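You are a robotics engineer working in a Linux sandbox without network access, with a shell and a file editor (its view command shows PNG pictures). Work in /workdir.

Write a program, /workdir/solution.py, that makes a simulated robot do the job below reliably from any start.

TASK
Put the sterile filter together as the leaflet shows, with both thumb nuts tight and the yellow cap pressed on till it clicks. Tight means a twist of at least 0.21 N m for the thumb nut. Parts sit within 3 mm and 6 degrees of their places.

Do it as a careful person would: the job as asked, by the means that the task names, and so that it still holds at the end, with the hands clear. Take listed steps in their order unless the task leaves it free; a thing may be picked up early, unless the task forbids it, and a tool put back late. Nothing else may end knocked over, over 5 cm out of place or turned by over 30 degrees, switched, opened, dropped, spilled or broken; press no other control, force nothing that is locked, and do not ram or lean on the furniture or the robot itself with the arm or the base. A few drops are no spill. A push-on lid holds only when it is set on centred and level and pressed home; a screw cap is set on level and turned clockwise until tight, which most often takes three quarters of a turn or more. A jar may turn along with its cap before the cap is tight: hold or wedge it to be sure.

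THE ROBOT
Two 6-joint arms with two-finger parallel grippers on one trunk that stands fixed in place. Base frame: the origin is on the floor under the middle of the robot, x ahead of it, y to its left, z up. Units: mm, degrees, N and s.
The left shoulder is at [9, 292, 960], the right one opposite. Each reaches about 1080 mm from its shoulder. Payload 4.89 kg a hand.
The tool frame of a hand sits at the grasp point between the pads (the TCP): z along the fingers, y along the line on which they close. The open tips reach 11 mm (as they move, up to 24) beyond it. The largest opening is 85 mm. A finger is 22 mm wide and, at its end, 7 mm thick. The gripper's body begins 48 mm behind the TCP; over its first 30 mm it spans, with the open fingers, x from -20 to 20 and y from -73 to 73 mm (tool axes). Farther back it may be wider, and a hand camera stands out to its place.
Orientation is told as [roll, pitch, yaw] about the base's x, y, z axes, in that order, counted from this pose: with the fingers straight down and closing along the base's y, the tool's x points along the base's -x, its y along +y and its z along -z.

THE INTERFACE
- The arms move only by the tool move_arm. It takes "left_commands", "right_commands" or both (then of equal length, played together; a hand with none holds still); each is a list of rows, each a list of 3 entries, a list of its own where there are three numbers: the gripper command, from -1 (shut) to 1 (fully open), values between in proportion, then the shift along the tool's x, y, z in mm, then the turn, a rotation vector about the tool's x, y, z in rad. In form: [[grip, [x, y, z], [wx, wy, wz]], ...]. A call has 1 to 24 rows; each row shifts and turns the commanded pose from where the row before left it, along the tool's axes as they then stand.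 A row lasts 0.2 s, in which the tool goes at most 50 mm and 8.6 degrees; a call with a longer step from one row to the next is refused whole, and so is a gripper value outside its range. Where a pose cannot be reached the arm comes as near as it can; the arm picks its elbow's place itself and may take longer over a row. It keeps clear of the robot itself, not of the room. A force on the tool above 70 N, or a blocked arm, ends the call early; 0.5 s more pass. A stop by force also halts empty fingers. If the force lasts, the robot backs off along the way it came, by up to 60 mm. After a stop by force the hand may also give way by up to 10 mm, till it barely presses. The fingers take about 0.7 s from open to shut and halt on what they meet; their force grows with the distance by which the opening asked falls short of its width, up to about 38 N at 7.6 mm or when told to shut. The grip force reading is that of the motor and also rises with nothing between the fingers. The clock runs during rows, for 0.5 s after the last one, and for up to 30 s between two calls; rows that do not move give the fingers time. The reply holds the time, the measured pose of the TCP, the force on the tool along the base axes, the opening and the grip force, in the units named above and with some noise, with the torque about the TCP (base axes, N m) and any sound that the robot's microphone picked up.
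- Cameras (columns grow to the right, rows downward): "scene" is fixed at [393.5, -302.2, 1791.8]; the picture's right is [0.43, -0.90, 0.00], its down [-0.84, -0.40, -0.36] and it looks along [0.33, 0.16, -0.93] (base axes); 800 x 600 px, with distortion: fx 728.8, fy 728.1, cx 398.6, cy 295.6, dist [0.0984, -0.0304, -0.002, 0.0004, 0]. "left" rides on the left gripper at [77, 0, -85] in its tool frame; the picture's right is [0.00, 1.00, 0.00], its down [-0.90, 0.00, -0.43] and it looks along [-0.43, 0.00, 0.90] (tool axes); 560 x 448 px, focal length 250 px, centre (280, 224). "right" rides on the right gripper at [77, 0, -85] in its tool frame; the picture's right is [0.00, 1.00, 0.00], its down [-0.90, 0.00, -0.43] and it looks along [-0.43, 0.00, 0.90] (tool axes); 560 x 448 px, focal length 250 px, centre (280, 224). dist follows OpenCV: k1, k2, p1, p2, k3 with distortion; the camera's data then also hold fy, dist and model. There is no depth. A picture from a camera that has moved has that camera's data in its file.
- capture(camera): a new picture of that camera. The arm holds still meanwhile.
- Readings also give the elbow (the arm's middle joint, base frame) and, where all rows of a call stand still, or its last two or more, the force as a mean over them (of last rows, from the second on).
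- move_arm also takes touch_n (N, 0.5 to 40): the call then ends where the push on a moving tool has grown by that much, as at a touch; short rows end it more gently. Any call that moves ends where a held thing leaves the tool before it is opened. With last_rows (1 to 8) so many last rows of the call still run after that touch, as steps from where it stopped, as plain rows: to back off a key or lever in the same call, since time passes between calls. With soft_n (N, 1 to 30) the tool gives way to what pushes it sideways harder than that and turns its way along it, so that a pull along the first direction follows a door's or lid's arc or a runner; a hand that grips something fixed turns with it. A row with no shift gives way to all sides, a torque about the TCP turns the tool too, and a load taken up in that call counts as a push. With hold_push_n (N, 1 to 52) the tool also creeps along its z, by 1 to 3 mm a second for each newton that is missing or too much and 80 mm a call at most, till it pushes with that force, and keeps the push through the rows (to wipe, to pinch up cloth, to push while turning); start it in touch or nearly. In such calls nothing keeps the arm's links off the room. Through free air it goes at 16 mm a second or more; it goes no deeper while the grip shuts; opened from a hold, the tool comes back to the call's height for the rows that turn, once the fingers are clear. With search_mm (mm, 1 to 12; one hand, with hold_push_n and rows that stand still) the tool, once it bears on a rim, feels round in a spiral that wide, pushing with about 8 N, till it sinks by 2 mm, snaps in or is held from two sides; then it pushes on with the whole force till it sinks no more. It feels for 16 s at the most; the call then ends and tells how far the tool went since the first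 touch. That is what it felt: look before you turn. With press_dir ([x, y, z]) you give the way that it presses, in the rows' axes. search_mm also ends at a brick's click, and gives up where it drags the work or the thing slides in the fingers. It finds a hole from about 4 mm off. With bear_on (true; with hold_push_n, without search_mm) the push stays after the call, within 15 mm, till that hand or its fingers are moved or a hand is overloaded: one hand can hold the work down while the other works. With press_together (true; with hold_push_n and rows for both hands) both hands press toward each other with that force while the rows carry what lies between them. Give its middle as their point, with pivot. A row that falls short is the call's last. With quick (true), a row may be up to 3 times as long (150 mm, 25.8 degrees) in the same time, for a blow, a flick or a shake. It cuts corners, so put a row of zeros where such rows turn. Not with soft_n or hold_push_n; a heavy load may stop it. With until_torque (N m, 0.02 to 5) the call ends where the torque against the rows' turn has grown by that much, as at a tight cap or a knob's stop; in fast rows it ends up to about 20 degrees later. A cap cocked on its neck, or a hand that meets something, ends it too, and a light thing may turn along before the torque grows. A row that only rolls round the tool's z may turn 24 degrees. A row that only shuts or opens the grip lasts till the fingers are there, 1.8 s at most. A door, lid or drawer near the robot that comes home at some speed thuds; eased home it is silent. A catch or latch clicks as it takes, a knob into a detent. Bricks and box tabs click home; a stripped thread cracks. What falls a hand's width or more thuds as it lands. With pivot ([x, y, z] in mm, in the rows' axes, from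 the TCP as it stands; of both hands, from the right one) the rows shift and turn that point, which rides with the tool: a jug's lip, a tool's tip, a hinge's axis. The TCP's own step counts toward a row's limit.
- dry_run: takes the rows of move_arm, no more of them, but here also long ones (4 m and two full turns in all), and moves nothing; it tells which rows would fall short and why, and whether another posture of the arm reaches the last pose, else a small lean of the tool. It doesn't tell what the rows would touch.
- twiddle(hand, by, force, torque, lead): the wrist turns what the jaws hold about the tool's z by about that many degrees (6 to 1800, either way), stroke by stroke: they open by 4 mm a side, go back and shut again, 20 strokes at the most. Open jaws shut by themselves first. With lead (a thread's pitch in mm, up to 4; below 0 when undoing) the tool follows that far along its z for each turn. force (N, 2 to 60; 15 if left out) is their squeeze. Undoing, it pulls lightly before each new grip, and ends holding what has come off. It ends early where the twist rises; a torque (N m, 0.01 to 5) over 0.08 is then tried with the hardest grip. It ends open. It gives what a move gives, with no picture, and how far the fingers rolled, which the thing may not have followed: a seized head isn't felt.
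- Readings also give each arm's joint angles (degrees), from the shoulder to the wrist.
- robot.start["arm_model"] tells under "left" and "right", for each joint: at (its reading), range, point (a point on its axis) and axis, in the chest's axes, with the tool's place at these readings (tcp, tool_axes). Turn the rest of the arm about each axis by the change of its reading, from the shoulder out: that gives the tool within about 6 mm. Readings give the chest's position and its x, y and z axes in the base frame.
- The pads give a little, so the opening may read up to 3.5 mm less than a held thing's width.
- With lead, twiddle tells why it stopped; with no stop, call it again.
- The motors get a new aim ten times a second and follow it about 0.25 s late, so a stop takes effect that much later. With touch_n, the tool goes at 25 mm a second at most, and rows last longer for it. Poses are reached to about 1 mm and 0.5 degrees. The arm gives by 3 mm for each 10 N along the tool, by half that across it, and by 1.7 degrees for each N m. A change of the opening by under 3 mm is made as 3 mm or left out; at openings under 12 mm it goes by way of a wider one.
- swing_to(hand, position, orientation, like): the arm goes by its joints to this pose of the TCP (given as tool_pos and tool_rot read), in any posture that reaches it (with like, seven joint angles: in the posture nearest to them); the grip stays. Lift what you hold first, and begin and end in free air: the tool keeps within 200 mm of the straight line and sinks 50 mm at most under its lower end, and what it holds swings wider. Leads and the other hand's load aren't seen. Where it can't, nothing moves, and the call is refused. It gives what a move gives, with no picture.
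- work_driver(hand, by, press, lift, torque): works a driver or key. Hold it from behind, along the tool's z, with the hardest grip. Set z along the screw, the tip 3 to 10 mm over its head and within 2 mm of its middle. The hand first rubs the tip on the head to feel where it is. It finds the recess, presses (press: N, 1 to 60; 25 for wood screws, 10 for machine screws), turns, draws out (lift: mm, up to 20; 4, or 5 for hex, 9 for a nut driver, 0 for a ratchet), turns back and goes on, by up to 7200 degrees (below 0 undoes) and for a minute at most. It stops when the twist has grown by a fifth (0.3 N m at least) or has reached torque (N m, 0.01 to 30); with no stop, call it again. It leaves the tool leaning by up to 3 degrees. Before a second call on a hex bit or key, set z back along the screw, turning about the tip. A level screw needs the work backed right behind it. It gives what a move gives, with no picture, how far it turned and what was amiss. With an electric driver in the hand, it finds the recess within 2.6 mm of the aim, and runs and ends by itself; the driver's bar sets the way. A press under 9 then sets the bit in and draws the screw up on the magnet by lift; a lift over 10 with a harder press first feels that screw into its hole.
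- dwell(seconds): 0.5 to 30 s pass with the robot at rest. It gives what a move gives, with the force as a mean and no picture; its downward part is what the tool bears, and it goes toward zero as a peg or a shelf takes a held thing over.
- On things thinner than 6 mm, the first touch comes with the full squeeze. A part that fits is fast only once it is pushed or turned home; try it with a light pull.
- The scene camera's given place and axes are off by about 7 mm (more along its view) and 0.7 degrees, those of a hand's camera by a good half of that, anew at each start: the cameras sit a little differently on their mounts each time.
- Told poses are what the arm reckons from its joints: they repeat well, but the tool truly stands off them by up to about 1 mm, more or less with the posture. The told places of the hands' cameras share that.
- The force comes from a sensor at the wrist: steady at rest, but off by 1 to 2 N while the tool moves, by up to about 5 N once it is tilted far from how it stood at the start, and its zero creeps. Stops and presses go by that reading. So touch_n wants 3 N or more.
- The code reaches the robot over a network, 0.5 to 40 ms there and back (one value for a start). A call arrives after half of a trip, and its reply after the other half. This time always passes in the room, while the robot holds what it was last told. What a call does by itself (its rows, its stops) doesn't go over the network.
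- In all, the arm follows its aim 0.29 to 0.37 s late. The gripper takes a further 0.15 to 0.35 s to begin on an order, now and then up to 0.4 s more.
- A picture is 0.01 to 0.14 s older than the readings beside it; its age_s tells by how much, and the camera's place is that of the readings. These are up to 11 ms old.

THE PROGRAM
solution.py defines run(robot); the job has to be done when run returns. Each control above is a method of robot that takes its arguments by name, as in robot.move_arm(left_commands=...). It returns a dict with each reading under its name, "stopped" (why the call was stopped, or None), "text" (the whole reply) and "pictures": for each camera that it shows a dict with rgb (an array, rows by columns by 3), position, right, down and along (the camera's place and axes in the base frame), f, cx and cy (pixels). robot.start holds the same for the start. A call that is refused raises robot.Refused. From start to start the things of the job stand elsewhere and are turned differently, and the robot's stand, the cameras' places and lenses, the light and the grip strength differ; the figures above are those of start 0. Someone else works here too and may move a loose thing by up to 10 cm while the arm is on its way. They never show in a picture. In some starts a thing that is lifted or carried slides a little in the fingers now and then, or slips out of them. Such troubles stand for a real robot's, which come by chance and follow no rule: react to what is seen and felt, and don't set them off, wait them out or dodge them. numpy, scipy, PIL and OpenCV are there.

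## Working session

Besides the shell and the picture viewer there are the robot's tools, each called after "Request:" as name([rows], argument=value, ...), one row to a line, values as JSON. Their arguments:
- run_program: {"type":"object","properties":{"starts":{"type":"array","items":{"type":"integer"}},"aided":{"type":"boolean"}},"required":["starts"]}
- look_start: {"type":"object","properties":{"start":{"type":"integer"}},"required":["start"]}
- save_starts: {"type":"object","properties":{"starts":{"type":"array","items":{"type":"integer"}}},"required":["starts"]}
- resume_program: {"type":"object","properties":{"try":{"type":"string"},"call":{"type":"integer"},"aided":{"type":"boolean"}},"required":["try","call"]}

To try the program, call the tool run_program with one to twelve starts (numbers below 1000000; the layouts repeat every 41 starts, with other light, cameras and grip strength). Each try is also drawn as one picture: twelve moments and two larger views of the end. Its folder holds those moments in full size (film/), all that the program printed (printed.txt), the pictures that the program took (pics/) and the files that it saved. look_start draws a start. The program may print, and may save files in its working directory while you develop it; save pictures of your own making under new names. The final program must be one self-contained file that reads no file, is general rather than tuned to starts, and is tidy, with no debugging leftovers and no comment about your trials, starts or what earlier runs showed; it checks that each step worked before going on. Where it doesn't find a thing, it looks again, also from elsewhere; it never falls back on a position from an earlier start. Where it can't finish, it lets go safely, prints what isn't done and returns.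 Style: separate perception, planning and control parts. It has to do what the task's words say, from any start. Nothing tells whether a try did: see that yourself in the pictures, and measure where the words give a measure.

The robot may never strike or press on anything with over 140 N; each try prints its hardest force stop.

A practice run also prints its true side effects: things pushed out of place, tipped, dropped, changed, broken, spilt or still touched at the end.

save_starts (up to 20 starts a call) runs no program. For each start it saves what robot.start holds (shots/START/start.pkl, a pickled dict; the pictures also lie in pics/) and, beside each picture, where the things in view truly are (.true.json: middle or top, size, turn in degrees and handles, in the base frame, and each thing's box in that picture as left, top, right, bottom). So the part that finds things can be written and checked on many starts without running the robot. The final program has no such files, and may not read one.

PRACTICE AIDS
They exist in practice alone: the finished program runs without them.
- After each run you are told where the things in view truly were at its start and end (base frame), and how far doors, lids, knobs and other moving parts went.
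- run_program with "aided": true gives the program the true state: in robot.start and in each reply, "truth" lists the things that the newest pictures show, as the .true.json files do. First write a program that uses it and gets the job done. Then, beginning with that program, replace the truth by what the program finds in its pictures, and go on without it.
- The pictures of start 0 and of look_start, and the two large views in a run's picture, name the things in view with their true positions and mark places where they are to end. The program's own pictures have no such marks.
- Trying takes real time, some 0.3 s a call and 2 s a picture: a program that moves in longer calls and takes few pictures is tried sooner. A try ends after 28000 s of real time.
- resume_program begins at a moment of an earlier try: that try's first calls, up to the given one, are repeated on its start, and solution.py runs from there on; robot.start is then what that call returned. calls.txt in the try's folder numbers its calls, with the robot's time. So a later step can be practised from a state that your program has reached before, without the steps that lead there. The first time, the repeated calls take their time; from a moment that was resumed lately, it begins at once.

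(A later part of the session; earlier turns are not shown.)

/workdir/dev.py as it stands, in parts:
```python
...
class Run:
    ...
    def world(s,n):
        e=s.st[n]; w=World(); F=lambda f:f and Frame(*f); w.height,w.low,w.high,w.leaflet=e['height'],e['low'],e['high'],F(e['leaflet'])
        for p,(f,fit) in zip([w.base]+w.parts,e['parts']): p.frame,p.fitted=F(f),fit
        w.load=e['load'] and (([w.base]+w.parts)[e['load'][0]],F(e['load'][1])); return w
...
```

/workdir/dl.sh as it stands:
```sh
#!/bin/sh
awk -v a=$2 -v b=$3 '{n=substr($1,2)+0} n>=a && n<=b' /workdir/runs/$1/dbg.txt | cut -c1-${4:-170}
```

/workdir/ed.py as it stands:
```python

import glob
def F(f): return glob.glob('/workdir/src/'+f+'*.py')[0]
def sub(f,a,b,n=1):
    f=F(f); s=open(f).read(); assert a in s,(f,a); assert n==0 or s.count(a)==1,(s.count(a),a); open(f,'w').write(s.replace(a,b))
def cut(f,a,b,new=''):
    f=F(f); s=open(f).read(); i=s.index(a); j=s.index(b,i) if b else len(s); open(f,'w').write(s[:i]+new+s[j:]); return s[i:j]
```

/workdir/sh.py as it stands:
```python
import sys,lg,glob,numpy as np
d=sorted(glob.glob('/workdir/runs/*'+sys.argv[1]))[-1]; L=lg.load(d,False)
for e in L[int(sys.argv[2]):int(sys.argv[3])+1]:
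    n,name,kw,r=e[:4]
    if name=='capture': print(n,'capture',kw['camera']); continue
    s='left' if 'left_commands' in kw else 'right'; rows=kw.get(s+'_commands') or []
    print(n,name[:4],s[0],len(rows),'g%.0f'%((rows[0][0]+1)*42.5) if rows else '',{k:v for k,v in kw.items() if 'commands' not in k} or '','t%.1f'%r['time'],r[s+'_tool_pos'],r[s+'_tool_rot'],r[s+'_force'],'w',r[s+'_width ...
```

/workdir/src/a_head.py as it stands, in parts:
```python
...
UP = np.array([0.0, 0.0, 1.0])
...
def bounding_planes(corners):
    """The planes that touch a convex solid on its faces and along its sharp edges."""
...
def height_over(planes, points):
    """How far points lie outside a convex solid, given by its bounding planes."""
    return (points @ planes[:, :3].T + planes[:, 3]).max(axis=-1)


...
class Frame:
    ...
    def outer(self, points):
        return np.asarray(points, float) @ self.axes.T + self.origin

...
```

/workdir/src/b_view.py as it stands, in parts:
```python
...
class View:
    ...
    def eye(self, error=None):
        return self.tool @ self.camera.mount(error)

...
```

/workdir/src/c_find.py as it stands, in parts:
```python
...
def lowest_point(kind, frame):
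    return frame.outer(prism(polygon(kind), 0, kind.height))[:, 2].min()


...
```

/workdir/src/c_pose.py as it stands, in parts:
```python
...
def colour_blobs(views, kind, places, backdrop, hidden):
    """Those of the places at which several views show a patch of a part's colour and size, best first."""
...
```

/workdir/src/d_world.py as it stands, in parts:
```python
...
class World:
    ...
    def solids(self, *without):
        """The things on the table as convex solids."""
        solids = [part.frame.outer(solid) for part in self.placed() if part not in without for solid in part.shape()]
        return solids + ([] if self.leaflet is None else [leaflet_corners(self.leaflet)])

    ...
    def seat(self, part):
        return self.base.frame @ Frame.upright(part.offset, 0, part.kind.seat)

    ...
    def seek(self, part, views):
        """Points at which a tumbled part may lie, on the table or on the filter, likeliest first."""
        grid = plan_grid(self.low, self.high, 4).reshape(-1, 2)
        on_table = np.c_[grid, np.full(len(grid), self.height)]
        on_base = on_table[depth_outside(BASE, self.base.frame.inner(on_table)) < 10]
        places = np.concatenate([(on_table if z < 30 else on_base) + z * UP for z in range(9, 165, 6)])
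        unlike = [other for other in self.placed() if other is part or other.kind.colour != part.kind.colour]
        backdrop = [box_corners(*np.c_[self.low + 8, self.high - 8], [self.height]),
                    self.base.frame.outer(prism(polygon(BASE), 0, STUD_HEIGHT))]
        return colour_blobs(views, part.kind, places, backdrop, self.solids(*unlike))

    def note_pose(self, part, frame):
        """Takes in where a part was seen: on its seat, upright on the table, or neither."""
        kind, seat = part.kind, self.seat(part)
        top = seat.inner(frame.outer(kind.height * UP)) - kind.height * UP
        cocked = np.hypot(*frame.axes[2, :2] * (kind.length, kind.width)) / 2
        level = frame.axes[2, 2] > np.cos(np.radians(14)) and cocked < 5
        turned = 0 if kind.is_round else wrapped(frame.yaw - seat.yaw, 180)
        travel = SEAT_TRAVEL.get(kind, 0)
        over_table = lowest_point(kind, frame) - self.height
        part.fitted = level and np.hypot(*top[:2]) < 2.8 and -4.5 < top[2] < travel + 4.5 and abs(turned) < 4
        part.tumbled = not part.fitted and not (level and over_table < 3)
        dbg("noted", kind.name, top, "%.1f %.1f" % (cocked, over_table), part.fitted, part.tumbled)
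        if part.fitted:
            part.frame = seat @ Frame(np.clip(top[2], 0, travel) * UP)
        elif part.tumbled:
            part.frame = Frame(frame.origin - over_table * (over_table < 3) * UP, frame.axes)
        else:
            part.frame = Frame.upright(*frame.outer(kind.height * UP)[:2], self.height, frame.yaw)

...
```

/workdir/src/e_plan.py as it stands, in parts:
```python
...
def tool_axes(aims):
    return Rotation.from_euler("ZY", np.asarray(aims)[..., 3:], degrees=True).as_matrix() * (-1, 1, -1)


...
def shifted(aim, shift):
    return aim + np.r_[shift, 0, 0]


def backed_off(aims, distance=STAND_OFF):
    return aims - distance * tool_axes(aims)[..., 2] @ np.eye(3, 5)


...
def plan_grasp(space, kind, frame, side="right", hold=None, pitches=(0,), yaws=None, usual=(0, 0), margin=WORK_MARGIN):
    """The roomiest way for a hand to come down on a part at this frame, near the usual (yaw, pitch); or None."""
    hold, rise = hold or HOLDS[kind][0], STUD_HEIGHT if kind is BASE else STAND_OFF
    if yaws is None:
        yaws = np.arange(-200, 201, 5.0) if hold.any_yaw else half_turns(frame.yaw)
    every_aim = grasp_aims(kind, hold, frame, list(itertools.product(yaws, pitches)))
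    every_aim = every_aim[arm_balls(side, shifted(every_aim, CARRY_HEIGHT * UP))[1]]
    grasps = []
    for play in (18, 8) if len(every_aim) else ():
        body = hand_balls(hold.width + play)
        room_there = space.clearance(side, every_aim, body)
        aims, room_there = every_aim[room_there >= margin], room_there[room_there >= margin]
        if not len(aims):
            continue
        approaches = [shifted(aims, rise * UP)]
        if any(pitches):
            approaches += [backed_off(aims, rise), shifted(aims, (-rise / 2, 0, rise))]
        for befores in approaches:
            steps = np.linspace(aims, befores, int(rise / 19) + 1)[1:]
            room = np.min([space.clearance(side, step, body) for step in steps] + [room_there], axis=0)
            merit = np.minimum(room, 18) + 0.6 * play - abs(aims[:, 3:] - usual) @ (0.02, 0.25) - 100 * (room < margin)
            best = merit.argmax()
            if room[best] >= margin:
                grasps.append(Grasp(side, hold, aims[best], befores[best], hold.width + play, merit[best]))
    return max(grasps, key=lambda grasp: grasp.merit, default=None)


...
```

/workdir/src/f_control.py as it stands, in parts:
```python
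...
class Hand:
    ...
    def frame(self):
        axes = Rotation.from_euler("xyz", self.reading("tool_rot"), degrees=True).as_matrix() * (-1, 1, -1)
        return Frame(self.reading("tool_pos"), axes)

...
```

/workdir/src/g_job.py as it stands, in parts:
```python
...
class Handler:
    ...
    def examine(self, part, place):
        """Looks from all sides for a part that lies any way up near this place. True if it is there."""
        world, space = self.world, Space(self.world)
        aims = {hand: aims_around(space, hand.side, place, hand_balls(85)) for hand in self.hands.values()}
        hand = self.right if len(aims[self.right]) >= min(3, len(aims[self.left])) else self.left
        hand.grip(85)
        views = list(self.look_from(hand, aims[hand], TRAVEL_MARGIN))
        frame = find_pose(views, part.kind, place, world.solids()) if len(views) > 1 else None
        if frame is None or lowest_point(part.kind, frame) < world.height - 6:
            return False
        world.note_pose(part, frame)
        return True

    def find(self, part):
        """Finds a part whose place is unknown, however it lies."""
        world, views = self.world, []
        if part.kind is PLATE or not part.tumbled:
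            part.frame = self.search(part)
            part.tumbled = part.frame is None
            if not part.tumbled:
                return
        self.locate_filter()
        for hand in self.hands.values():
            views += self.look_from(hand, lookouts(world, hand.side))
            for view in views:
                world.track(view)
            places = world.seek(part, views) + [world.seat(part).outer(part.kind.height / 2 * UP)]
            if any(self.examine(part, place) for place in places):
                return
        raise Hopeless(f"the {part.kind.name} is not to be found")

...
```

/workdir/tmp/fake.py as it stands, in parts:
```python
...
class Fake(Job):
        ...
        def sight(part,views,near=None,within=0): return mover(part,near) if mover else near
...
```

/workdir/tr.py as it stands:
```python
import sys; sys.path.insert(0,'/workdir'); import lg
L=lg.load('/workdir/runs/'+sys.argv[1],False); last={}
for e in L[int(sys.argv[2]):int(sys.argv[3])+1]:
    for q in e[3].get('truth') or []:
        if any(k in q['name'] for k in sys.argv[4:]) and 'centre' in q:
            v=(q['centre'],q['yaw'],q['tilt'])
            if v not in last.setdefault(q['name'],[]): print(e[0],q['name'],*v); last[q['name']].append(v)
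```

```bash
cd /workdir && python sh.py 024_start128 198 205 | cut -c1-200; python tr.py 024_start128 180 210 "thumb nut"; ./dl.sh 024_start128 196 206 150;  python sh.py 024_start131 227 234 | cut -c1-200; python tr.py 024_start131 215 236 "thumb nut"; ./dl.sh 024_start131 225 234 150; python tr.py 024_start131 0 360 "filter base"
```

```text
198 move r 6 g48  t377.4 [874.2, -279.5, 954.9] [-0.1, 0.0, -30.1] [-0.1, 0.3, 0.5] w 48.3 0.0  
199 move r 8 g48  t379.7 [889.0, -363.6, 824.4] [0.1, -0.2, 0.2] [-0.2, 0.1, 0.8] w 48.3 0.1  
200 capture right
201 move r 12 g48 {'touch_n': 7} t382.9 [888.4, -363.5, 767.0] [-0.3, 0.2, 0.1] [0.0, 0.0, 1.0] w 48.3 0.1  
202 move r 1 g21  t384.4 [888.4, -363.5, 766.9] [-0.3, 0.2, 0.1] [-0.1, 0.2, 0.9] w 20.3 0.0  
203 move r 1 g48  t385.9 [888.4, -363.5, 766.9] [-0.3, 0.2, 0.1] [0.1, 0.1, 0.9] w 48.3 0.1  
204 move r 5 g48  t387.7 [887.9, -364.2, 825.6] [0.0, -0.1, -0.2] [0.2, 0.3, -0.2] w 48.3 0.0  
205 move r 8 g48  t390.0 [874.0, -279.8, 954.3] [0.1, -0.1, -30.0] [0.2, -0.2, -0.2] w 48.3 0.0  
180 thumb nut [752.0, -344.0, 748.0] -168.0 0
180 thumb nut [888.0, -364.0, 748.0] 171.0 0
201 thumb nut [801.0, -378.0, 748.0] 161.0 0
#196 filter [ 859.43 -195.65] 88.18 1.00 0.44 [0.18 0.12 0.14]
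#196 pose head plate 2 [ 859.16 -196.37  866.2 ] [0. 0. 1.] 0.79 1.00 True
#196 noted head plate [-0.72  0.23 -1.24] 0.1 121.6 True False
#200 take thumb nut right [ 888.72 -363.33  766.86    0.      0.  ] 48 [ 888.72 -363.33] [ 888.33 -364.  ]
#202 gripped right [ 888.33 -364.    766.86    0.      0.  ] 0.0 20.3 0.0
#204 Trying again: the thumb nut could not be gripped
227 move r 7 g48  t598.6 [730.0, -278.7, 824.8] [0.1, 0.1, 0.0] [-0.6, 0.4, 0.6] w 48.1 0.0  
228 capture right
229 move r 12 g48 {'touch_n': 7} t601.8 [728.3, -277.9, 767.1] [0.1, 0.1, -0.1] [-1.1, 0.3, 0.7] w 48.1 0.2  
230 move r 4 g48  t603.3 [729.0, -279.1, 767.0] [0.1, 0.1, -0.1] [-0.8, 0.7, -0.2] w 48.1 0.0  
231 move r 1 g21  t604.7 [728.9, -279.0, 767.0] [-0.1, -0.4, -0.1] [-1.1, 0.5, 0.1] w 21.3 0.1  
232 move r 1 g48  t606.0 [728.9, -279.0, 767.0] [-0.1, -0.4, -0.1] [-0.4, 0.8, 0.3] w 48.1 0.1  
233 move r 5 g48  t607.7 [728.9, -278.8, 824.9] [-0.1, -0.4, -0.1] [-0.5, 0.1, -0.4] w 48.1 0.0  
234 move r 7 g48  t609.8 [782.7, -221.0, 941.0] [-0.2, -0.2, -29.7] [-0.7, -0.1, -0.7] w 48.1 0.0  
215 thumb nut [839.0, -225.0, 885.0] -80.0 0
215 thumb nut [730.0, -279.0, 748.0] -156.0 0
218 thumb nut [839.0, -225.0, 882.0] 101.0 0
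219 thumb nut [839.0, -225.0, 881.0] 72.0 0
229 thumb nut [732.0, -200.0, 748.0] -157.0 0
#228 take thumb nut right [ 729.79 -278.4   766.83    0.      0.  ] 48 [ 729.79 -278.4 ] [ 729.15 -278.81]
#231 gripped right [ 729.15 -278.81  766.83    0.      0.  ] 0.0 21.3 0.1
#233 Trying again: the thumb nut could not be gripped
0 filter base [843.0, -165.0, 813.0] -93.0 0
179 filter base [840.0, -165.0, 813.0] -89.0 0
311 filter base [840.0, -164.0, 813.0] -89.0 0
```

```bash
cd /workdir && python sh.py 024_start131 168 186 | cut -c1-230; python tr.py 024_start131 160 190 "head plate"; ./dl.sh 024_start131 160 190 170
```

```text
168 capture right
169 move r 9 g47  t320.0 [739.9, -132.2, 919.4] [-0.2, -0.2, 87.1] [0.2, 0.0, -2.3] w 55.9 35.9  
170 move r 8 g47  t322.2 [841.3, -163.8, 919.1] [-0.1, 0.2, 87.6] [-0.8, 0.6, -1.8] w 55.9 36.0  
171 capture right
172 move r 4 g47  t324.1 [841.2, -163.7, 919.1] [-0.1, 0.2, 87.6] [-1.3, 0.5, -1.8] w 55.9 35.6  
173 move r 4 g47  t325.5 [841.3, -163.7, 919.3] [0.4, 0.1, 87.1] [-1.1, 0.2, -1.5] w 55.9 35.2  
174 move r 4 g47  t327.0 [841.7, -164.1, 918.8] [-0.2, -0.3, 87.1] [-0.8, 0.5, -1.6] w 55.9 35.9  
175 move r 4 g47  t328.5 [841.7, -164.2, 918.8] [-0.2, -0.3, 87.1] [-0.5, 0.4, -1.7] w 55.9 35.9  
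176 move r 4 g47  t330.0 [841.8, -164.1, 919.0] [0.0, 0.2, 87.1] [-0.9, 0.4, -1.6] w 55.9 35.6  
177 move r 24 g47 {'touch_n': 5} t335.4 [842.0, -164.4, 890.5] [0.0, 0.2, 87.1] [-0.7, 0.2, -1.3] w 55.9 35.9  
178 move r 9 g47 {'touch_n': 5} t337.6 [841.7, -164.3, 886.6] [0.1, 0.1, 87.1] [-0.8, 0.9, -1.2] w 55.9 35.7 row 8 (right hand): the force on the tool changed by as much as  
179 move r 4 g47 {'hold_push_n': 8, 'search_mm': 4} t355.0 [837.3, -164.2, 882.0] [-0.7, 0.3, 91.3] [9.3, 2.7, 6.8] w 55.9 36.2  
180 move r 10 g47 {'touch_n': 5} t357.8 [838.4, -164.1, 881.7] [0.2, 0.0, 89.3] [-0.4, 0.1, -1.1] w 56.4 35.9 row 10 (right hand): the force on the tool changed by as much as 
181 move r 1 g67  t359.1 [838.5, -164.1, 881.8] [0.2, 0.0, 89.3] [-0.1, 0.4, 0.5] w 67.6 0.0  
182 move r 6 g67  t361.0 [841.5, -164.1, 938.8] [-0.1, 0.0, 87.2] [-0.3, 0.4, -0.2] w 67.6 0.1  
183 move r 11 g67  t363.9 [841.3, -163.9, 940.7] [-0.2, 0.0, 30.1] [-0.4, 0.1, -0.2] w 67.6 0.2  
184 capture right
185 move r 11 g67  t366.9 [841.3, -164.2, 941.4] [0.0, -0.1, -29.9] [-0.3, -0.1, 0.6] w 67.6 0.1  
186 capture right
160 head plate [714.0, -95.0, 754.0] -108.0 0
166 head plate [714.0, -95.0, 771.0] -108.0 0
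167 head plate [740.0, -133.0, 772.0] -93.0 0
169 head plate [740.0, -133.0, 912.0] -93.0 0
170 head plate [841.0, -164.0, 912.0] -93.0 0
174 head plate [842.0, -165.0, 912.0] -93.0 0
177 head plate [842.0, -165.0, 883.0] -93.0 0
178 head plate [842.0, -165.0, 880.0] -93.0 1
179 head plate [837.0, -165.0, 877.0] -89.0 1
180 head plate [838.0, -165.0, 877.0] -90.0 0
#161 take head plate right [714.11 -95.45 760.38  71.98   0.  ] 74 [714.11 -95.45] [714.09 -94.67]
#164 gripped right [714.09 -94.67 760.38  71.79   0.  ] 0.0 55.9 35.7
#165 pose head plate 1 [714.37 -94.89 743.55] [ 0.01 -0.01  1.  ] 0.85 1.00 True
#165 held head plate [ 0.04 -0.01  0.86] True
#166 way [[714, -95, 778, 72, 0], [740, -132, 778, 87, 0], [740, -132, 919, 87, 0], [841, -164, 919, 87, 0]]
#168 pose head plate 1 [ 740.1  -133.13  761.26] [-0.   -0.01  1.  ] 0.89 1.00 True
#168 held head plate [-0.05  0.06  0.08] True
#171 pose head plate 1 [ 841.34 -164.14  901.56] [-0.   -0.01  1.  ] 0.73 1.00 True
#171 held head plate [-0.2  -0.03  0.29] True
#171 moved? 1.1 1.00 0.22
#178 seat head plate [ 0.22 -0.18  2.8  -0.14  0.1 ] [-0.8  0.9 -1.2]
#179 felt [-4.18 -0.08 -1.8   4.06  0.3 ] None
#180 centred [-3.08  0.02 -2.1   2.06  0.  ] stopped in row 10 (right hand): the force on the tool changed by as much as was asked; the commanded pose now lies on the row
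#186 filter [ 838.23 -164.6 ] 91.00 0.98 0.45 [0.17 0.12 0.14]
#186 pose head plate 2 [ 838.34 -165.4   866.02] [-0.01 -0.    1.  ] 0.82 1.00 True
#186 noted head plate [-0.81 -0.08 -1.39] 0.2 121.4 True False
#190 take thumb nut right [ 790.46 -293.81  766.83  -65.      0.  ] 48 [ 790.46 -293.81] [ 790.3  -294.22]
```

```bash
cd /workdir && cat > tmp/e52.py <<'E'
import sys; sys.path.insert(0,'/workdir')
from ed import *
sub('e_plan','''            approaches += [backed_off(aims, rise), shifted(aims, (-rise / 2, 0, rise))]
''','''            ahead = np.cross(tool_axes(aims)[..., 1], UP)
            approaches += [backed_off(aims, rise), approaches[0] - rise / 2 * ahead[:, :1] * ahead @ np.eye(3, 5)]
''')
sub('d_world','''    def note_pose(self''','''    def has_room_for(self, part, frame):
        """Whether a part could be at this frame: over the table, and not inside another thing but at its seat."""
        middle = part.kind.height / 2 * UP
        free = all(height_over(bounding_planes(solid), frame.outer(middle)) > -2 for solid in self.solids(part))
        at_seat = np.linalg.norm(frame.outer(middle) - self.seat(part).outer(middle)) < 25
        return lowest_point(part.kind, frame) > self.height - 6 and (free or at_seat)

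    def note_pose(self''')
sub('g_job','''        if frame is None or lowest_point(part.kind, frame) < world.height - 6:
''','''        if frame is None or not world.has_room_for(part, frame):
''')
sub('d_world','''        return colour_blobs(views, part.kind, places, backdrop, self.solids(*unlike))
''','''        blobs = colour_blobs(views, part.kind, places, backdrop, self.solids(*unlike))
        standing, middle = self.sight(part, views), part.kind.height / 2 * UP
        return ([standing.outer(middle)] if standing else []) + blobs + [self.seat(part).outer(middle)]
''')
sub('g_job','''            places = world.seek(part, views) + [world.seat(part).outer(part.kind.height / 2 * UP)]
            if any(self.examine(part, place) for place in places):
''','''            if any(self.examine(part, place) for place in world.seek(part, views)):
''')
E
python tmp/e52.py; export OMP_NUM_THREADS=1 OPENBLAS_NUM_THREADS=1; time python tmp/fake.py 1 2 1 | grep -i "trying\|hopel\|reach\|Trace"; cat tmp/t20.py; cat tmp/t21.py; cat sab2.py
```

```text
exec(open('/workdir/dev.py').read())
import time
from multiprocessing import Pool
W=[n for n in list(pickle.load(open('/workdir/tmp/worlds.pkl','rb')))[:30] if studs_in_reach(world_n(n).base.frame)]
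def one(seed):
    rng=np.random.default_rng(seed); w=world_n(W[rng.integers(len(W))]); k=[0,1,2,3,5,6,7,7][rng.integers(8)]
    for p in w.parts[:k]: p.frame,p.fitted=w.seat(p),True
    p=w.parts[k]; sp=Space(w,p); lean=[90,90,180][rng.integers(3)] if k>1 else 90; onbase=k>4 and rng.random()<.3
    while True:
        A=Rotation.from_euler('ZY',[rng.uniform(0,360),lean],degrees=True).as_matrix(); c=w.base.frame.origin+np.r_[rng.normal(0,130,2),0]; f=Frame(c,A); f.origin[2]+=w.height+14.01*onbase-lowest_point(p.kind,f); B=part_balls(p.kind,f)
        if sp.gap(B).min()>0 and (B[:,:2]>w.low).all() and (B[:,:2]<w.high).all() and (depth_outside(BASE,w.base.frame.inner(c))<0)==onbase and w.leaflet.inner(c)[0]<20: break
    p.frame=f; out='%s %d %s gap%.0f'%(p.kind.name[-4:],lean,'base' if onbase else c[:2].round(),sp.gap(B).min()); t=time.time()
    for i in range(5):
        g=plan_fetch(sp,p.kind,p.frame)
        if g is None: return out+' NOGRASP'
        f=tool_frame(g.aim).inverse()@p.frame; body=np.r_[hand_balls(g.hold.width),part_balls(p.kind,f)]
        try:
            Space(w).route(g.side,PARKED[g.side],g.before,hand_balls(g.opening))
            th=plan_set_down(w,p,g,f,0); trip=g.side,plan_lift(sp,g.side,g.aim,body),shifted(th.aim,18*UP),body; r=sp.low_route(*trip); hi=r is None; r=r or sp.route(*trip)
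        except Trouble as e: return out+' FAIL '+str(e)
        p.frame=tool_frame(th.aim)@f; out+=' | %s w%d y%d p%d t%d d%d%s'%(g.side[0],g.hold.width,g.aim[3],g.aim[4],g.tip_by,np.linalg.norm((th.aim-g.aim)[:2]),' HIGH'*hi)
        if p.frame.axes[2,2]>.9: break
    return out+' %.0fs'%(time.time()-t)
for r in Pool(2).imap(one,range(int(sys.argv[1]),int(sys.argv[2]))): print(r)
exec(open('/workdir/dev.py').read())
import time
from multiprocessing import Pool
W=[n for n in list(pickle.load(open('/workdir/tmp/worlds.pkl','rb')))[:30] if studs_in_reach(world_n(n).base.frame,6)]
def one(seed):
    rng=np.random.default_rng(seed); w=world_n(W[rng.integers(len(W))]); k=[5,6,7,7,5,6,7,7][rng.integers(8)]
    for p in w.parts[:k]: p.frame,p.fitted=w.seat(p),True
    p=w.parts[k]; sp=Space(w,p); lean=[90,90,180][rng.integers(3)] if k>1 else 90; onbase=k>4 and True
    while True:
        A=Rotation.from_euler('ZY',[rng.uniform(0,360),lean],degrees=True).as_matrix(); c=w.base.frame.origin+np.r_[rng.normal(0,130,2),0]; f=Frame(c,A); f.origin[2]+=w.height+14.01*onbase-lowest_point(p.kind,f); B=part_balls(p.kind,f)
        if sp.gap(B).min()>0 and (B[:,:2]>w.low).all() and (B[:,:2]<w.high).all() and (depth_outside(BASE,w.base.frame.inner(c))<0)==onbase and w.leaflet.inner(c)[0]<20: break
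    p.frame=f; out='%s %d %s gap%.0f'%(p.kind.name[-4:],lean,(c-w.base.frame.origin)[:2].round(),sp.gap(B).min()); t=time.time()
    for i in range(5):
        g=plan_fetch(sp,p.kind,p.frame)
        if g is None: return out+' NOGRASP'
        f=tool_frame(g.aim).inverse()@p.frame; body=np.r_[hand_balls(g.hold.width),part_balls(p.kind,f)]
        try:
            Space(w).route(g.side,PARKED[g.side],g.before,hand_balls(g.opening))
            th=plan_set_down(w,p,g,f,0); trip=g.side,plan_lift(sp,g.side,g.aim,body),shifted(th.aim,18*UP),body; r=sp.low_route(*trip); hi=r is None; r=r or sp.route(*trip)
        except Trouble as e: return out+' FAIL '+str(e)
        p.frame=tool_frame(th.aim)@f; out+=' | %s w%d y%d p%d t%d d%d%s'%(g.side[0],g.hold.width,g.aim[3],g.aim[4],g.tip_by,np.linalg.norm((th.aim-g.aim)[:2]),' HIGH'*hi)
        if p.frame.axes[2,2]>.9: break
    return out+' %.0fs'%(time.time()-t)
for r in Pool(2).imap(one,range(int(sys.argv[1]),int(sys.argv[2]))): print(r)


_fo = Handler.follow; _done = set(); _rng = []
def _follow(job, hand, way):
    if job.load and len(way) == 4 and way[1][2] > way[0][2] + 25 and (way[1][:2] == way[0][:2]).all() and id(job.load.part) not in _done:
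        _done.add(id(job.load.part))
        if not _rng: _rng.append(np.random.default_rng(int(hand.robot.start['pictures']['scene']['rgb'].sum())))
        share = _rng[0].uniform(0.0, 1.0)
        if job.load.part.kind in (PLATE, BARREL) and _rng[0].random() < SKIP: return _fo(job, hand, way)
        _fo(job, hand, way[:2] + [way[1] + share * (way[2] - way[1])]); hand.grip(hand.opening + 8)
        raise Dropped("SABOTAGE %s %.2f" % (job.load.part.kind.name, share))
    _fo(job, hand, way)
Handler.follow = _follow
SKIP = 0.5
_pe = Job.persist
def _persist(job, step):
    try: _pe(job, step)
    except Hopeless as e:
        if not job.world.plate.fitted: raise
        print("HOPELESS", e)
Job.persist = _persist
real	1m44.959s
user	3m21.458s
sys	0m2.893s
```

```bash
cd /workdir && export OMP_NUM_THREADS=1 OPENBLAS_NUM_THREADS=1; sed -i 's/studs_in_reach(world_n(n).base.frame)/studs_in_reach(world_n(n).base.frame,6)/' tmp/t20.py; time python tmp/t20.py 0 120 > tmp/o20.txt; grep -c . tmp/o20.txt; grep "NOGRASP\|FAIL" tmp/o20.txt; python tmp/t21.py 0 60 > tmp/o21.txt;  grep "NOGRASP\|FAIL" tmp/o21.txt
```

```text
120
 nut 90 base gap0 NOGRASP
cap 90 base gap0 FAIL the right hand finds no free way
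cap 90 base gap0 NOGRASP
cap 90 base gap0 FAIL the right hand finds no free way
cap 90 base gap0 NOGRASP
 nut 180 base gap0 NOGRASP
cap 180 base gap0 NOGRASP
cap 90 base gap0 NOGRASP
cap 180 [31. 31.] gap0 FAIL the left hand finds no free way
 nut 90 [40. 27.] gap0 NOGRASP
cap 90 [-0. 51.] gap0 FAIL the right hand finds no free way
cap 90 [41. 41.] gap0 NOGRASP
cap 90 [26. 69.] gap0 NOGRASP
cap 90 [ -9. -38.] gap0 FAIL the right hand finds no free way
 nut 90 [ 37. -35.] gap0 NOGRASP
 nut 90 [39. -6.] gap0 NOGRASP
cap 90 [ 35. -54.] gap0 FAIL the right hand finds no free way
 nut 90 [35. 56.] gap0 NOGRASP
 nut 90 [33. 66.] gap0 FAIL the left hand finds no free way
cap 180 [ 16. -70.] gap0 FAIL the right hand finds no free way
 nut 90 [-31. -55.] gap0 FAIL the right hand finds no free way
 nut 90 [-4. 51.] gap0 FAIL the right hand finds no free way
 nut 90 [33. 41.] gap0 NOGRASP
 nut 180 [32. 33.] gap0 NOGRASP
real	0m33.865s
user	1m6.458s
sys	0m0.386s
```

```bash
cd /workdir && grep -H "SABOTAGE head\|SABOTAGE barrel" runs/*/dbg.txt | cut -c1-120; python drops.py 0 2>&1 | grep -i "plate\|024"; cat drops.py
```

```text
runs/021_start6/dbg.txt:#370 Trying again: SABOTAGE head plate 0.03
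import sys,glob; sys.path.insert(0,'/workdir'); import lg, numpy as np
P=('porous support disc','membrane ring','filter barrel','stepped seal','head plate','thumb nut','inlet cap')
for d in sorted(sum((glob.glob('/workdir/runs/%s*'%a) for a in sys.argv[1:]),[])):
    ns=[int(l.split()[0][1:]) for l in open(d+'/dbg.txt') if 'left the tool' in l]
    if not ns: continue
    L=lg.load(d,False); front=float([l for l in open(d+'/dbg.txt') if ' table ' in l][0].split('[')[1].split()[0])
    for n in ns:
        side='left' if 'left_commands' in L[n][2] else 'right'; a,b=(np.array(L[k][3][side+'_tool_pos']) for k in (max(k for k in range(n) if L[k][1]=='move_arm'),n))
        T=lambda k:[q for q in L[k][3].get('truth') or [] if q['name'] in P]
        k0=max(k for k in range(n) if L[k][1]=='move_arm'); q=min(T(k0),key=lambda q:np.linalg.norm(q['centre']-a)); others=[r['centre'] for r in T(k0) if r['name']==q['name'] and r is not q and r['centre']!=q['centre']]
        e=[r for k in range(n,min(n+14,len(L))) for r in T(k) if r['name']==q['name'] and r['centre'] not in others]
        print(d[-12:],n,q['name'].split()[-1],a.round().astype(int),b.round().astype(int),'->',e and (e[-1]['centre'],e[-1]['tilt'],round(np.linalg.norm((e[-1]['centre']-b)[:2]))),'front',front)
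```

```bash
cd /workdir && python drops.py 019 02 2>&1 | tail -20; cat recorder.py; cat build.sh final.sh; python sh.py 023_start103 208 216 | cut -c1-220; python tr.py 023_start103 205 225 "head plate"
```

```text
/021_start12 237 ring [ 842 -225  776] [ 841 -225  793] -> ([843.0, -224.0, 762.0], 0, 2) front 700.0
/022_start84 402 nut [ 877 -340  784] [ 877 -340  804] -> ([905.0, -307.0, 748.0], 180, 43) front 660.0
023_start103 213 plate [ 765 -177  780] [ 764 -177  921] -> ([534.0, -149.0, 14.0], 0, 232) front 660.0
023_start108 156 seal [ 789 -466  783] [ 800 -375  784] -> ([791.0, -449.0, 747.0], 0, 75) front 664.0
023_start108 295 nut [742 -22 786] [841 -58 786] -> ([792.0, -25.0, 748.0], 0, 59) front 664.0
023_start108 344 nut [856 -62 785] [856 -63 921] -> ([922.0, -102.0, 748.0], 0, 77) front 664.0
/023_start84 368 plate [ 760 -472  779] [ 767 -447  778] -> ([765.0, -454.0, 754.0], 0, 7) front 660.0
024_start103 224 plate [ 766 -177  780] [ 766 -176  917] -> ([763.0, -177.0, 754.0], 0, 3) front 660.0
024_start125 70 ring [ 754 -105  780] [ 779 -184  780] -> ([771.0, -160.0, 747.0], 0, 25) front 664.0
024_start125 194 plate [ 761 -473  780] [ 772 -446  781] -> ([768.0, -451.0, 754.0], 0, 6) front 664.0
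024_start126 426 nut [ 837 -335  786] [ 756 -211  785] -> ([764.0, -215.0, 748.0], 0, 9) front 612.0
024_start127 227 nut [ 905 -516  785] [ 781 -403  805] -> ([802.0, -422.0, 748.0], 0, 28) front 660.0
/024_start84 160 plate [ 765 -447  798] [ 766 -379  799] -> ([766.0, -437.0, 754.0], 0, 58) front 660.0
/024_start84 279 nut [ 705 -352  784] [799 -50 785] -> ([796.0, -73.0, 748.0], 0, 23) front 660.0


# ---- development only: records every call ----
import pickle as _pk, time as _tm
class _Rec:
    def __init__(s, robot):
        s._r = robot; s.start = robot.start; s.Refused = robot.Refused; s._f = open('log.pkl', 'wb'); s._n = 0
        s._put('start', {}, robot.start)
    def _put(s, name, kw, r):
        r = dict(r)
        r['pictures'] = {k: dict(v, rgb=cv2.imencode('.png', v['rgb'], [cv2.IMWRITE_PNG_COMPRESSION, 1])[1]) for k, v in r.get('pictures', {}).items()}
        _pk.dump((s._n, name, kw, r, _tm.time()), s._f); s._f.flush(); s._n += 1
    def __getattr__(s, name):
        f = getattr(s._r, name)
        def call(**kw):
            r = f(**kw); s._put(name, kw, r); return r
        return call
_run = run
def run(robot):
    rec = _Rec(robot)
    import builtins, traceback
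    np.set_printoptions(precision=2, suppress=True, linewidth=250)
    f = open('dbg.txt', 'w')
    def dbg(*a):
        builtins.print('#%d' % (rec._n - 1), *a, file=f, flush=True)
    def both(*a):
        dbg(*a); builtins.print('#%d' % (rec._n - 1), *a)
    globals()['dbg'] = dbg; globals()['print'] = both
    look = Hand.look; st = open('state.pkl', 'wb'); init = Job.__init__; jobs = []
    def init2(s, r): init(s, r); jobs.append(s)
    def look2(h):
        v = look(h); w = jobs[0].world; ld = jobs[0].load; fr = lambda f: f and (f.origin.copy(), f.axes.copy())
        _pk.dump(dict(n=rec._n - 1, side=h.side, err=h.camera.error, cal=h.camera.calibrated, hue=h.camera.table_hue, tcp=v.tool.origin, w=v.opening, height=w.height, low=w.low, high=w.high, leaflet=fr(w.leaflet),
                      parts=[(fr(p.frame), p.fitted) for p in [w.base] + w.parts], load=ld and (([w.base] + w.parts).index(ld.part), fr(ld.frame))), st); st.flush()
        return v
    Hand.look = look2; Job.__init__ = init2
    try: _run(rec)
    except Exception: dbg(traceback.format_exc()); raise
#!/bin/sh
cd /workdir; cat src/*.py recorder.py > solution.py; python3 -m py_compile solution.py && wc -l solution.py
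#!/bin/sh
cd /workdir; cat src/*.py | grep -v '^ *dbg(' > solution.py; python3 -m py_compile solution.py && wc -l solution.py; grep -n dbg solution.py; awk 'length>120{print FILENAME": "FNR": "$0}' solution.py
python3 - <<'P'
import ast,re,builtins
s=open('solution.py').read(); t=ast.parse(s)
names={n.id for n in ast.walk(t) if isinstance(n,ast.Name)}|{n.name for n in ast.walk(t) if isinstance(n,(ast.FunctionDef,ast.ClassDef))}|{n.attr for n in ast.walk(t) if isinstance(n,ast.Attribute) and isinstance(n.ctx,ast.Store)}|{a.asname or a.name for n in ast.walk(t) if isinstance(n,(ast.Import,ast.ImportFrom)) for a in n.names}
print('once:',[n for n in names if len(re.findall(r'\b%s\b'%n,s))<2])
g={}; exec(s,g)
for f in ast.walk(t):
    if isinstance(f,ast.FunctionDef):
        st={n.id for n in ast.walk(f) if isinstance(n,ast.Name) and isinstance(n.ctx,ast.Store)}|{a.arg for a in ast.walk(f) if isinstance(a,ast.arg)}|{n.name for n in ast.walk(f) if isinstance(n,(ast.FunctionDef,ast.ExceptHandler)) and n is not f}
        ld={n.id for n in ast.walk(f) if isinstance(n,ast.Name) and isinstance(n.ctx,ast.Load)}
        if st-ld-{'_','self'}: print('unused',f.name,st-ld-{'_','self'})
        u=ld-st-set(g)-set(dir(builtins))
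        if u and f.col_offset<=4 and f.name!='residuals': print('undefined',f.name,u)
P
208 move r 1 g47  t356.1 [752.4, -190.8, 762.0] [0.1, 0.1, 87.0] [-0.5, 0.4, 1.1] w 56.0 37.9  
209 capture right
210 move r 4 g47  t357.8 [752.3, -190.1, 780.3] [0.1, 0.1, 87.0] [-0.1, 0.3, -2.2] w 56.0 37.8  
211 move r 4 g47  t359.3 [765.1, -176.7, 779.9] [-0.3, -0.3, 85.8] [0.1, 0.2, -2.1] w 56.0 37.3  
212 capture right
213 move r 9 g47  t361.6 [764.2, -177.2, 920.6] [0.0, -0.3, 85.8] [0.1, 0.7, -0.2] w 47.1 0.1 row 9 (right hand): the held thing left the tool; the commanded  thud
214 move r 1 g67  t362.8 [764.2, -177.2, 920.7] [0.0, -0.3, 85.8] [0.1, 0.5, -0.2] w 67.3 0.0  thud
215 move r 9 g67 {'touch_n': 10} t365.2 [764.4, -177.1, 960.6] [0.1, -0.3, 85.8] [-0.2, 0.6, 0.1] w 67.3 0.1  
216 move r 8 g67  t367.4 [826.7, -145.2, 943.5] [0.1, 0.0, 119.9] [-0.1, 0.5, -0.1] w 67.3 0.1  
205 head plate [752.0, -191.0, 754.0] -93.0 0
210 head plate [752.0, -190.0, 772.0] -93.0 0
211 head plate [765.0, -177.0, 772.0] -94.0 1
213 head plate [692.0, -155.0, 765.0] -108.0 134
214 head plate [534.0, -149.0, 14.0] 27.0 0
```

```bash
cd /workdir && grep -h "gripped " runs/02[234]*/dbg.txt | grep -v Trying | awk '{w=$(NF-1); f=$NF; k=int(w/2+0.5)*2; n[k]++; if(!(k in lo)||w<lo[k])lo[k]=w; if(w>hi[k])hi[k]=w; if(!(k in fl)||f<fl[k])fl[k]=f; if(f>fh[k])fh[k]=f} END{for(k in n) print k,n[k],lo[k],hi[k],fl[k],fh[k]}' | sort -n
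```

```text
0 126 -0.79 0.49 12.81] 48.09]
10 4 9.9 10.0 20.8 41.0
20 27 19.5 20.3 0.0 34.2
22 1 21.3 21.3 0.1 0.1
24 4 24. 24.9 ] ]
26 2 25.9 26.9 ] ]
28 4 28. 28.9 20.7 ]
30 66 29.0 30.1 17.2 43.7
46 32 45.1 46.1 16.1 44.3
50 5 50.4 50.7 20.6 25.2
52 27 51.1 52.5 16.2 40.8
54 26 53.9 54.9 20.5 43.4
56 80 55.0 56.2 17.2 44.1
62 4 61.9 62.0 17.4 33.1
```

```bash
cd /workdir && for d in runs/02[34]*; do echo -n "$d "; grep -h "gripped " $d/dbg.txt | grep -v Trying | awk '{printf "%s/%s ",$(NF-1),$NF}' | cut -c1-130; echo " | $(grep -c 'left the tool' $d/dbg.txt) $(grep -c 'slid\|as it was' $d/dbg.txt)"; done | paste - - | cut -c6-
```

```text
023_start102 46.0/35.5 54.0/24.0 54.7/31.5 51.7/23.2 50.5/22.6 55.9/34.2 29.3/31.2 29.6/29.6 29.6/35.7 20.1/30.9 	 | 0 0
023_start103 45.2/44.3 54.3/39.2 56.0/36.5 56.0/44.1 50.7/25.2 51.7/27.5 56.0/37.9 	 | 1 0
023_start104 9.9/41.0 62.0/33.1 45.6/40.3 45.3/40.1 56.1/40.8 56.1/35.4 51.5/38.3 56.1/32.6 29.4/40.3 28.8/40.1 30.1/39.8 30.1/32.7 19.5/29.8 	 | 0 0
023_start105 46.0/42.1 55.2/33.9 54.8/38.6 55.6/42.9 51.2/25.4 56.1/34.6 30.0/42.4 30.0/34.8 30.0/42.2 19.5/32.2 	 | 0 0
023_start107 9.9/20.8 61.9/20.9 61.9/17.4 45.2/20.1 45.2/20.5 54.1/20.5 55.6/17.4 55.6/21.0 51.5/19.4 55.9/18.5 29.9/17.6 29.9/20.5 29.1/21.0 1	 | 0 0
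023_start108 45.6/35.0 54.9/34.2 55.7/34.0 54.9/34.2 56.0/30.3 50.4/21.4 51.2/32.7 50.4/20.6 56.0/30.5 29.1/34.1 30.0/34.3 29.1/34.6 29.7/33.9 	 | 3 0
023_start110 46.1/36.0 54.7/35.9 56.0/36.1 51.7/34.6 56.0/32.6 30.1/35.9 30.1/36.3 29.5/36.4 19.6/27.8 19.6/28.4 	 | 0 0
023_start84 45.9/27.6 54.9/30.1 54.9/34.2 53.9/22.5 55.2/29.3 53.9/30.0 53.9/29.6 55.2/37.2 52.1/22.8 56.1/32.3 56.1/31.6 56.1/37.3 29.1/29.7 	 | 1 2
023_start93 46.0/36.0 56.0/36.1 56.0/32.2 56.0/29.6 51.6/28.2 56.0/30.1 29.6/30.6 30.0/36.3 30.0/30.1 19.6/28.5 	 | 0 0
023_start94 10.0/34.9 62.0/28.5 46.0/34.9 46.0/34.0 56.0/34.6 56.0/29.7 54.5/34.5 51.5/33.6 51.2/21.3 56.0/29.0 29.2/33.8 29.5/34.4 29.5/27.3 	 | 0 0
023_start96 46.0/35.2 46.0/35.4 46.0/35.0 55.6/35.9 55.6/35.3 52.1/28.3 56.1/31.5 30.0/35.3 29.6/35.8 30.0/28.6 19.5/26.2 	 | 0 0
023_start97 45.6/21.5 45.6/21.8 55.6/21.3 56.1/24.5 55.6/26.4 52.5/16.2 56.1/21.8 30.0/22.9 29.2/21.5 19.5/20.8 19.5/21.2 	 | 0 0
024_start103 45.2/43.7 54.7/43.2 56.0/39.4 56.0/36.0 56.0/36.3 50.7/25.2 51.1/26.5 56.0/36.2 56.0/36.2 29.6/43.7 29.3/43.7 19.6/33.7 	 | 1 1
024_start123 45.5/22.0 55.3/20.6 54.9/21.9 54.9/21.7 52.1/20.3 52.5/21.1 56.0/17.9 29.7/17.9 29.0/17.6 19.6/18.0 19.6/17.9 	 | 0 0
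024_start124 45.4/19.6 56.2/21.6 56.2/17.6 55.1/22.0 55.4/18.5 51.8/16.6 56.2/18.5 29.2/17.3 29.2/21.5 29.5/21.7 29.9/17.9 20.2/18.8 	 | 0 0
024_start125 46.1/36.8 54.7/37.5 55.9/37.1 54.7/37.8 51.7/35.1 55.9/30.9 55.9/30.7 29.2/37.4 29.6/37.2 19.6/27.3 	 | 2 0
024_start126 45.6/24.3 56.0/24.4 55.6/20.7 56.0/20.8 56.0/22.2 51.2/23.0 56.0/20.9 30.0/21.3 30.0/19.8 30.0/24.6 30.0/20.1 28.8/24.2 19.6/19.1 	 | 1 1
024_start127 45.5/26.2 54.5/25.9 56.0/21.6 51.6/25.6 56.0/21.9 29.6/21.7 29.9/26.3 29.9/21.1 29.6/25.8 19.7/27.6 	 | 1 0
024_start128 45.1/28.2 45.6/28.3 55.2/25.4 55.7/31.3 54.7/32.5 52.5/19.4 52.0/19.4 56.0/26.8 20.3/0.0 29.1/30.8 29.1/27.9 19.5/31.8 	 | 0 0
024_start129 46.1/38.9 55.0/38.8 55.7/39.5 56.0/33.1 51.2/36.4 9.9/40.2 56.0/39.9 29.4/39.4 29.1/39.4 19.5/31.3 	 | 0 0
024_start130 45.2/24.0 56.0/24.9 56.0/20.7 54.5/21.7 55.2/25.0 52.0/19.0 56.0/21.3 30.0/20.0 29.2/24.5 30.0/20.7 20.0/19.4 	 | 0 0
024_start131 46.0/43.1 54.3/42.5 54.9/43.4 55.9/43.4 55.9/35.4 51.5/40.8 55.9/35.7 29.6/43.1 21.3/0.1 29.6/42.9 20.0/34.2 	 | 0 0
024_start132 46.0/20.4 46.0/16.1 55.9/17.2 55.6/17.4 52.0/19.1 55.9/17.7 29.9/17.5 29.9/20.2 29.9/17.2 28.9/20.7 19.5/15.5 	 | 0 0
024_start84 45.9/27.6 54.9/29.2 54.9/33.4 52.1/22.0 56.1/30.9 56.1/30.2 56.1/30.6 56.1/30.4 29.4/36.6 29.1/29.7 29.4/37.4 19.5/30.4 	 | 2 1
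```

```bash
cd /workdir && ./final.sh && ./build.sh
```

```text
1938 solution.py
once: ['dict', 'staticmethod', 'isinstance', '__matmul__', 'run']
1993 solution.py
```

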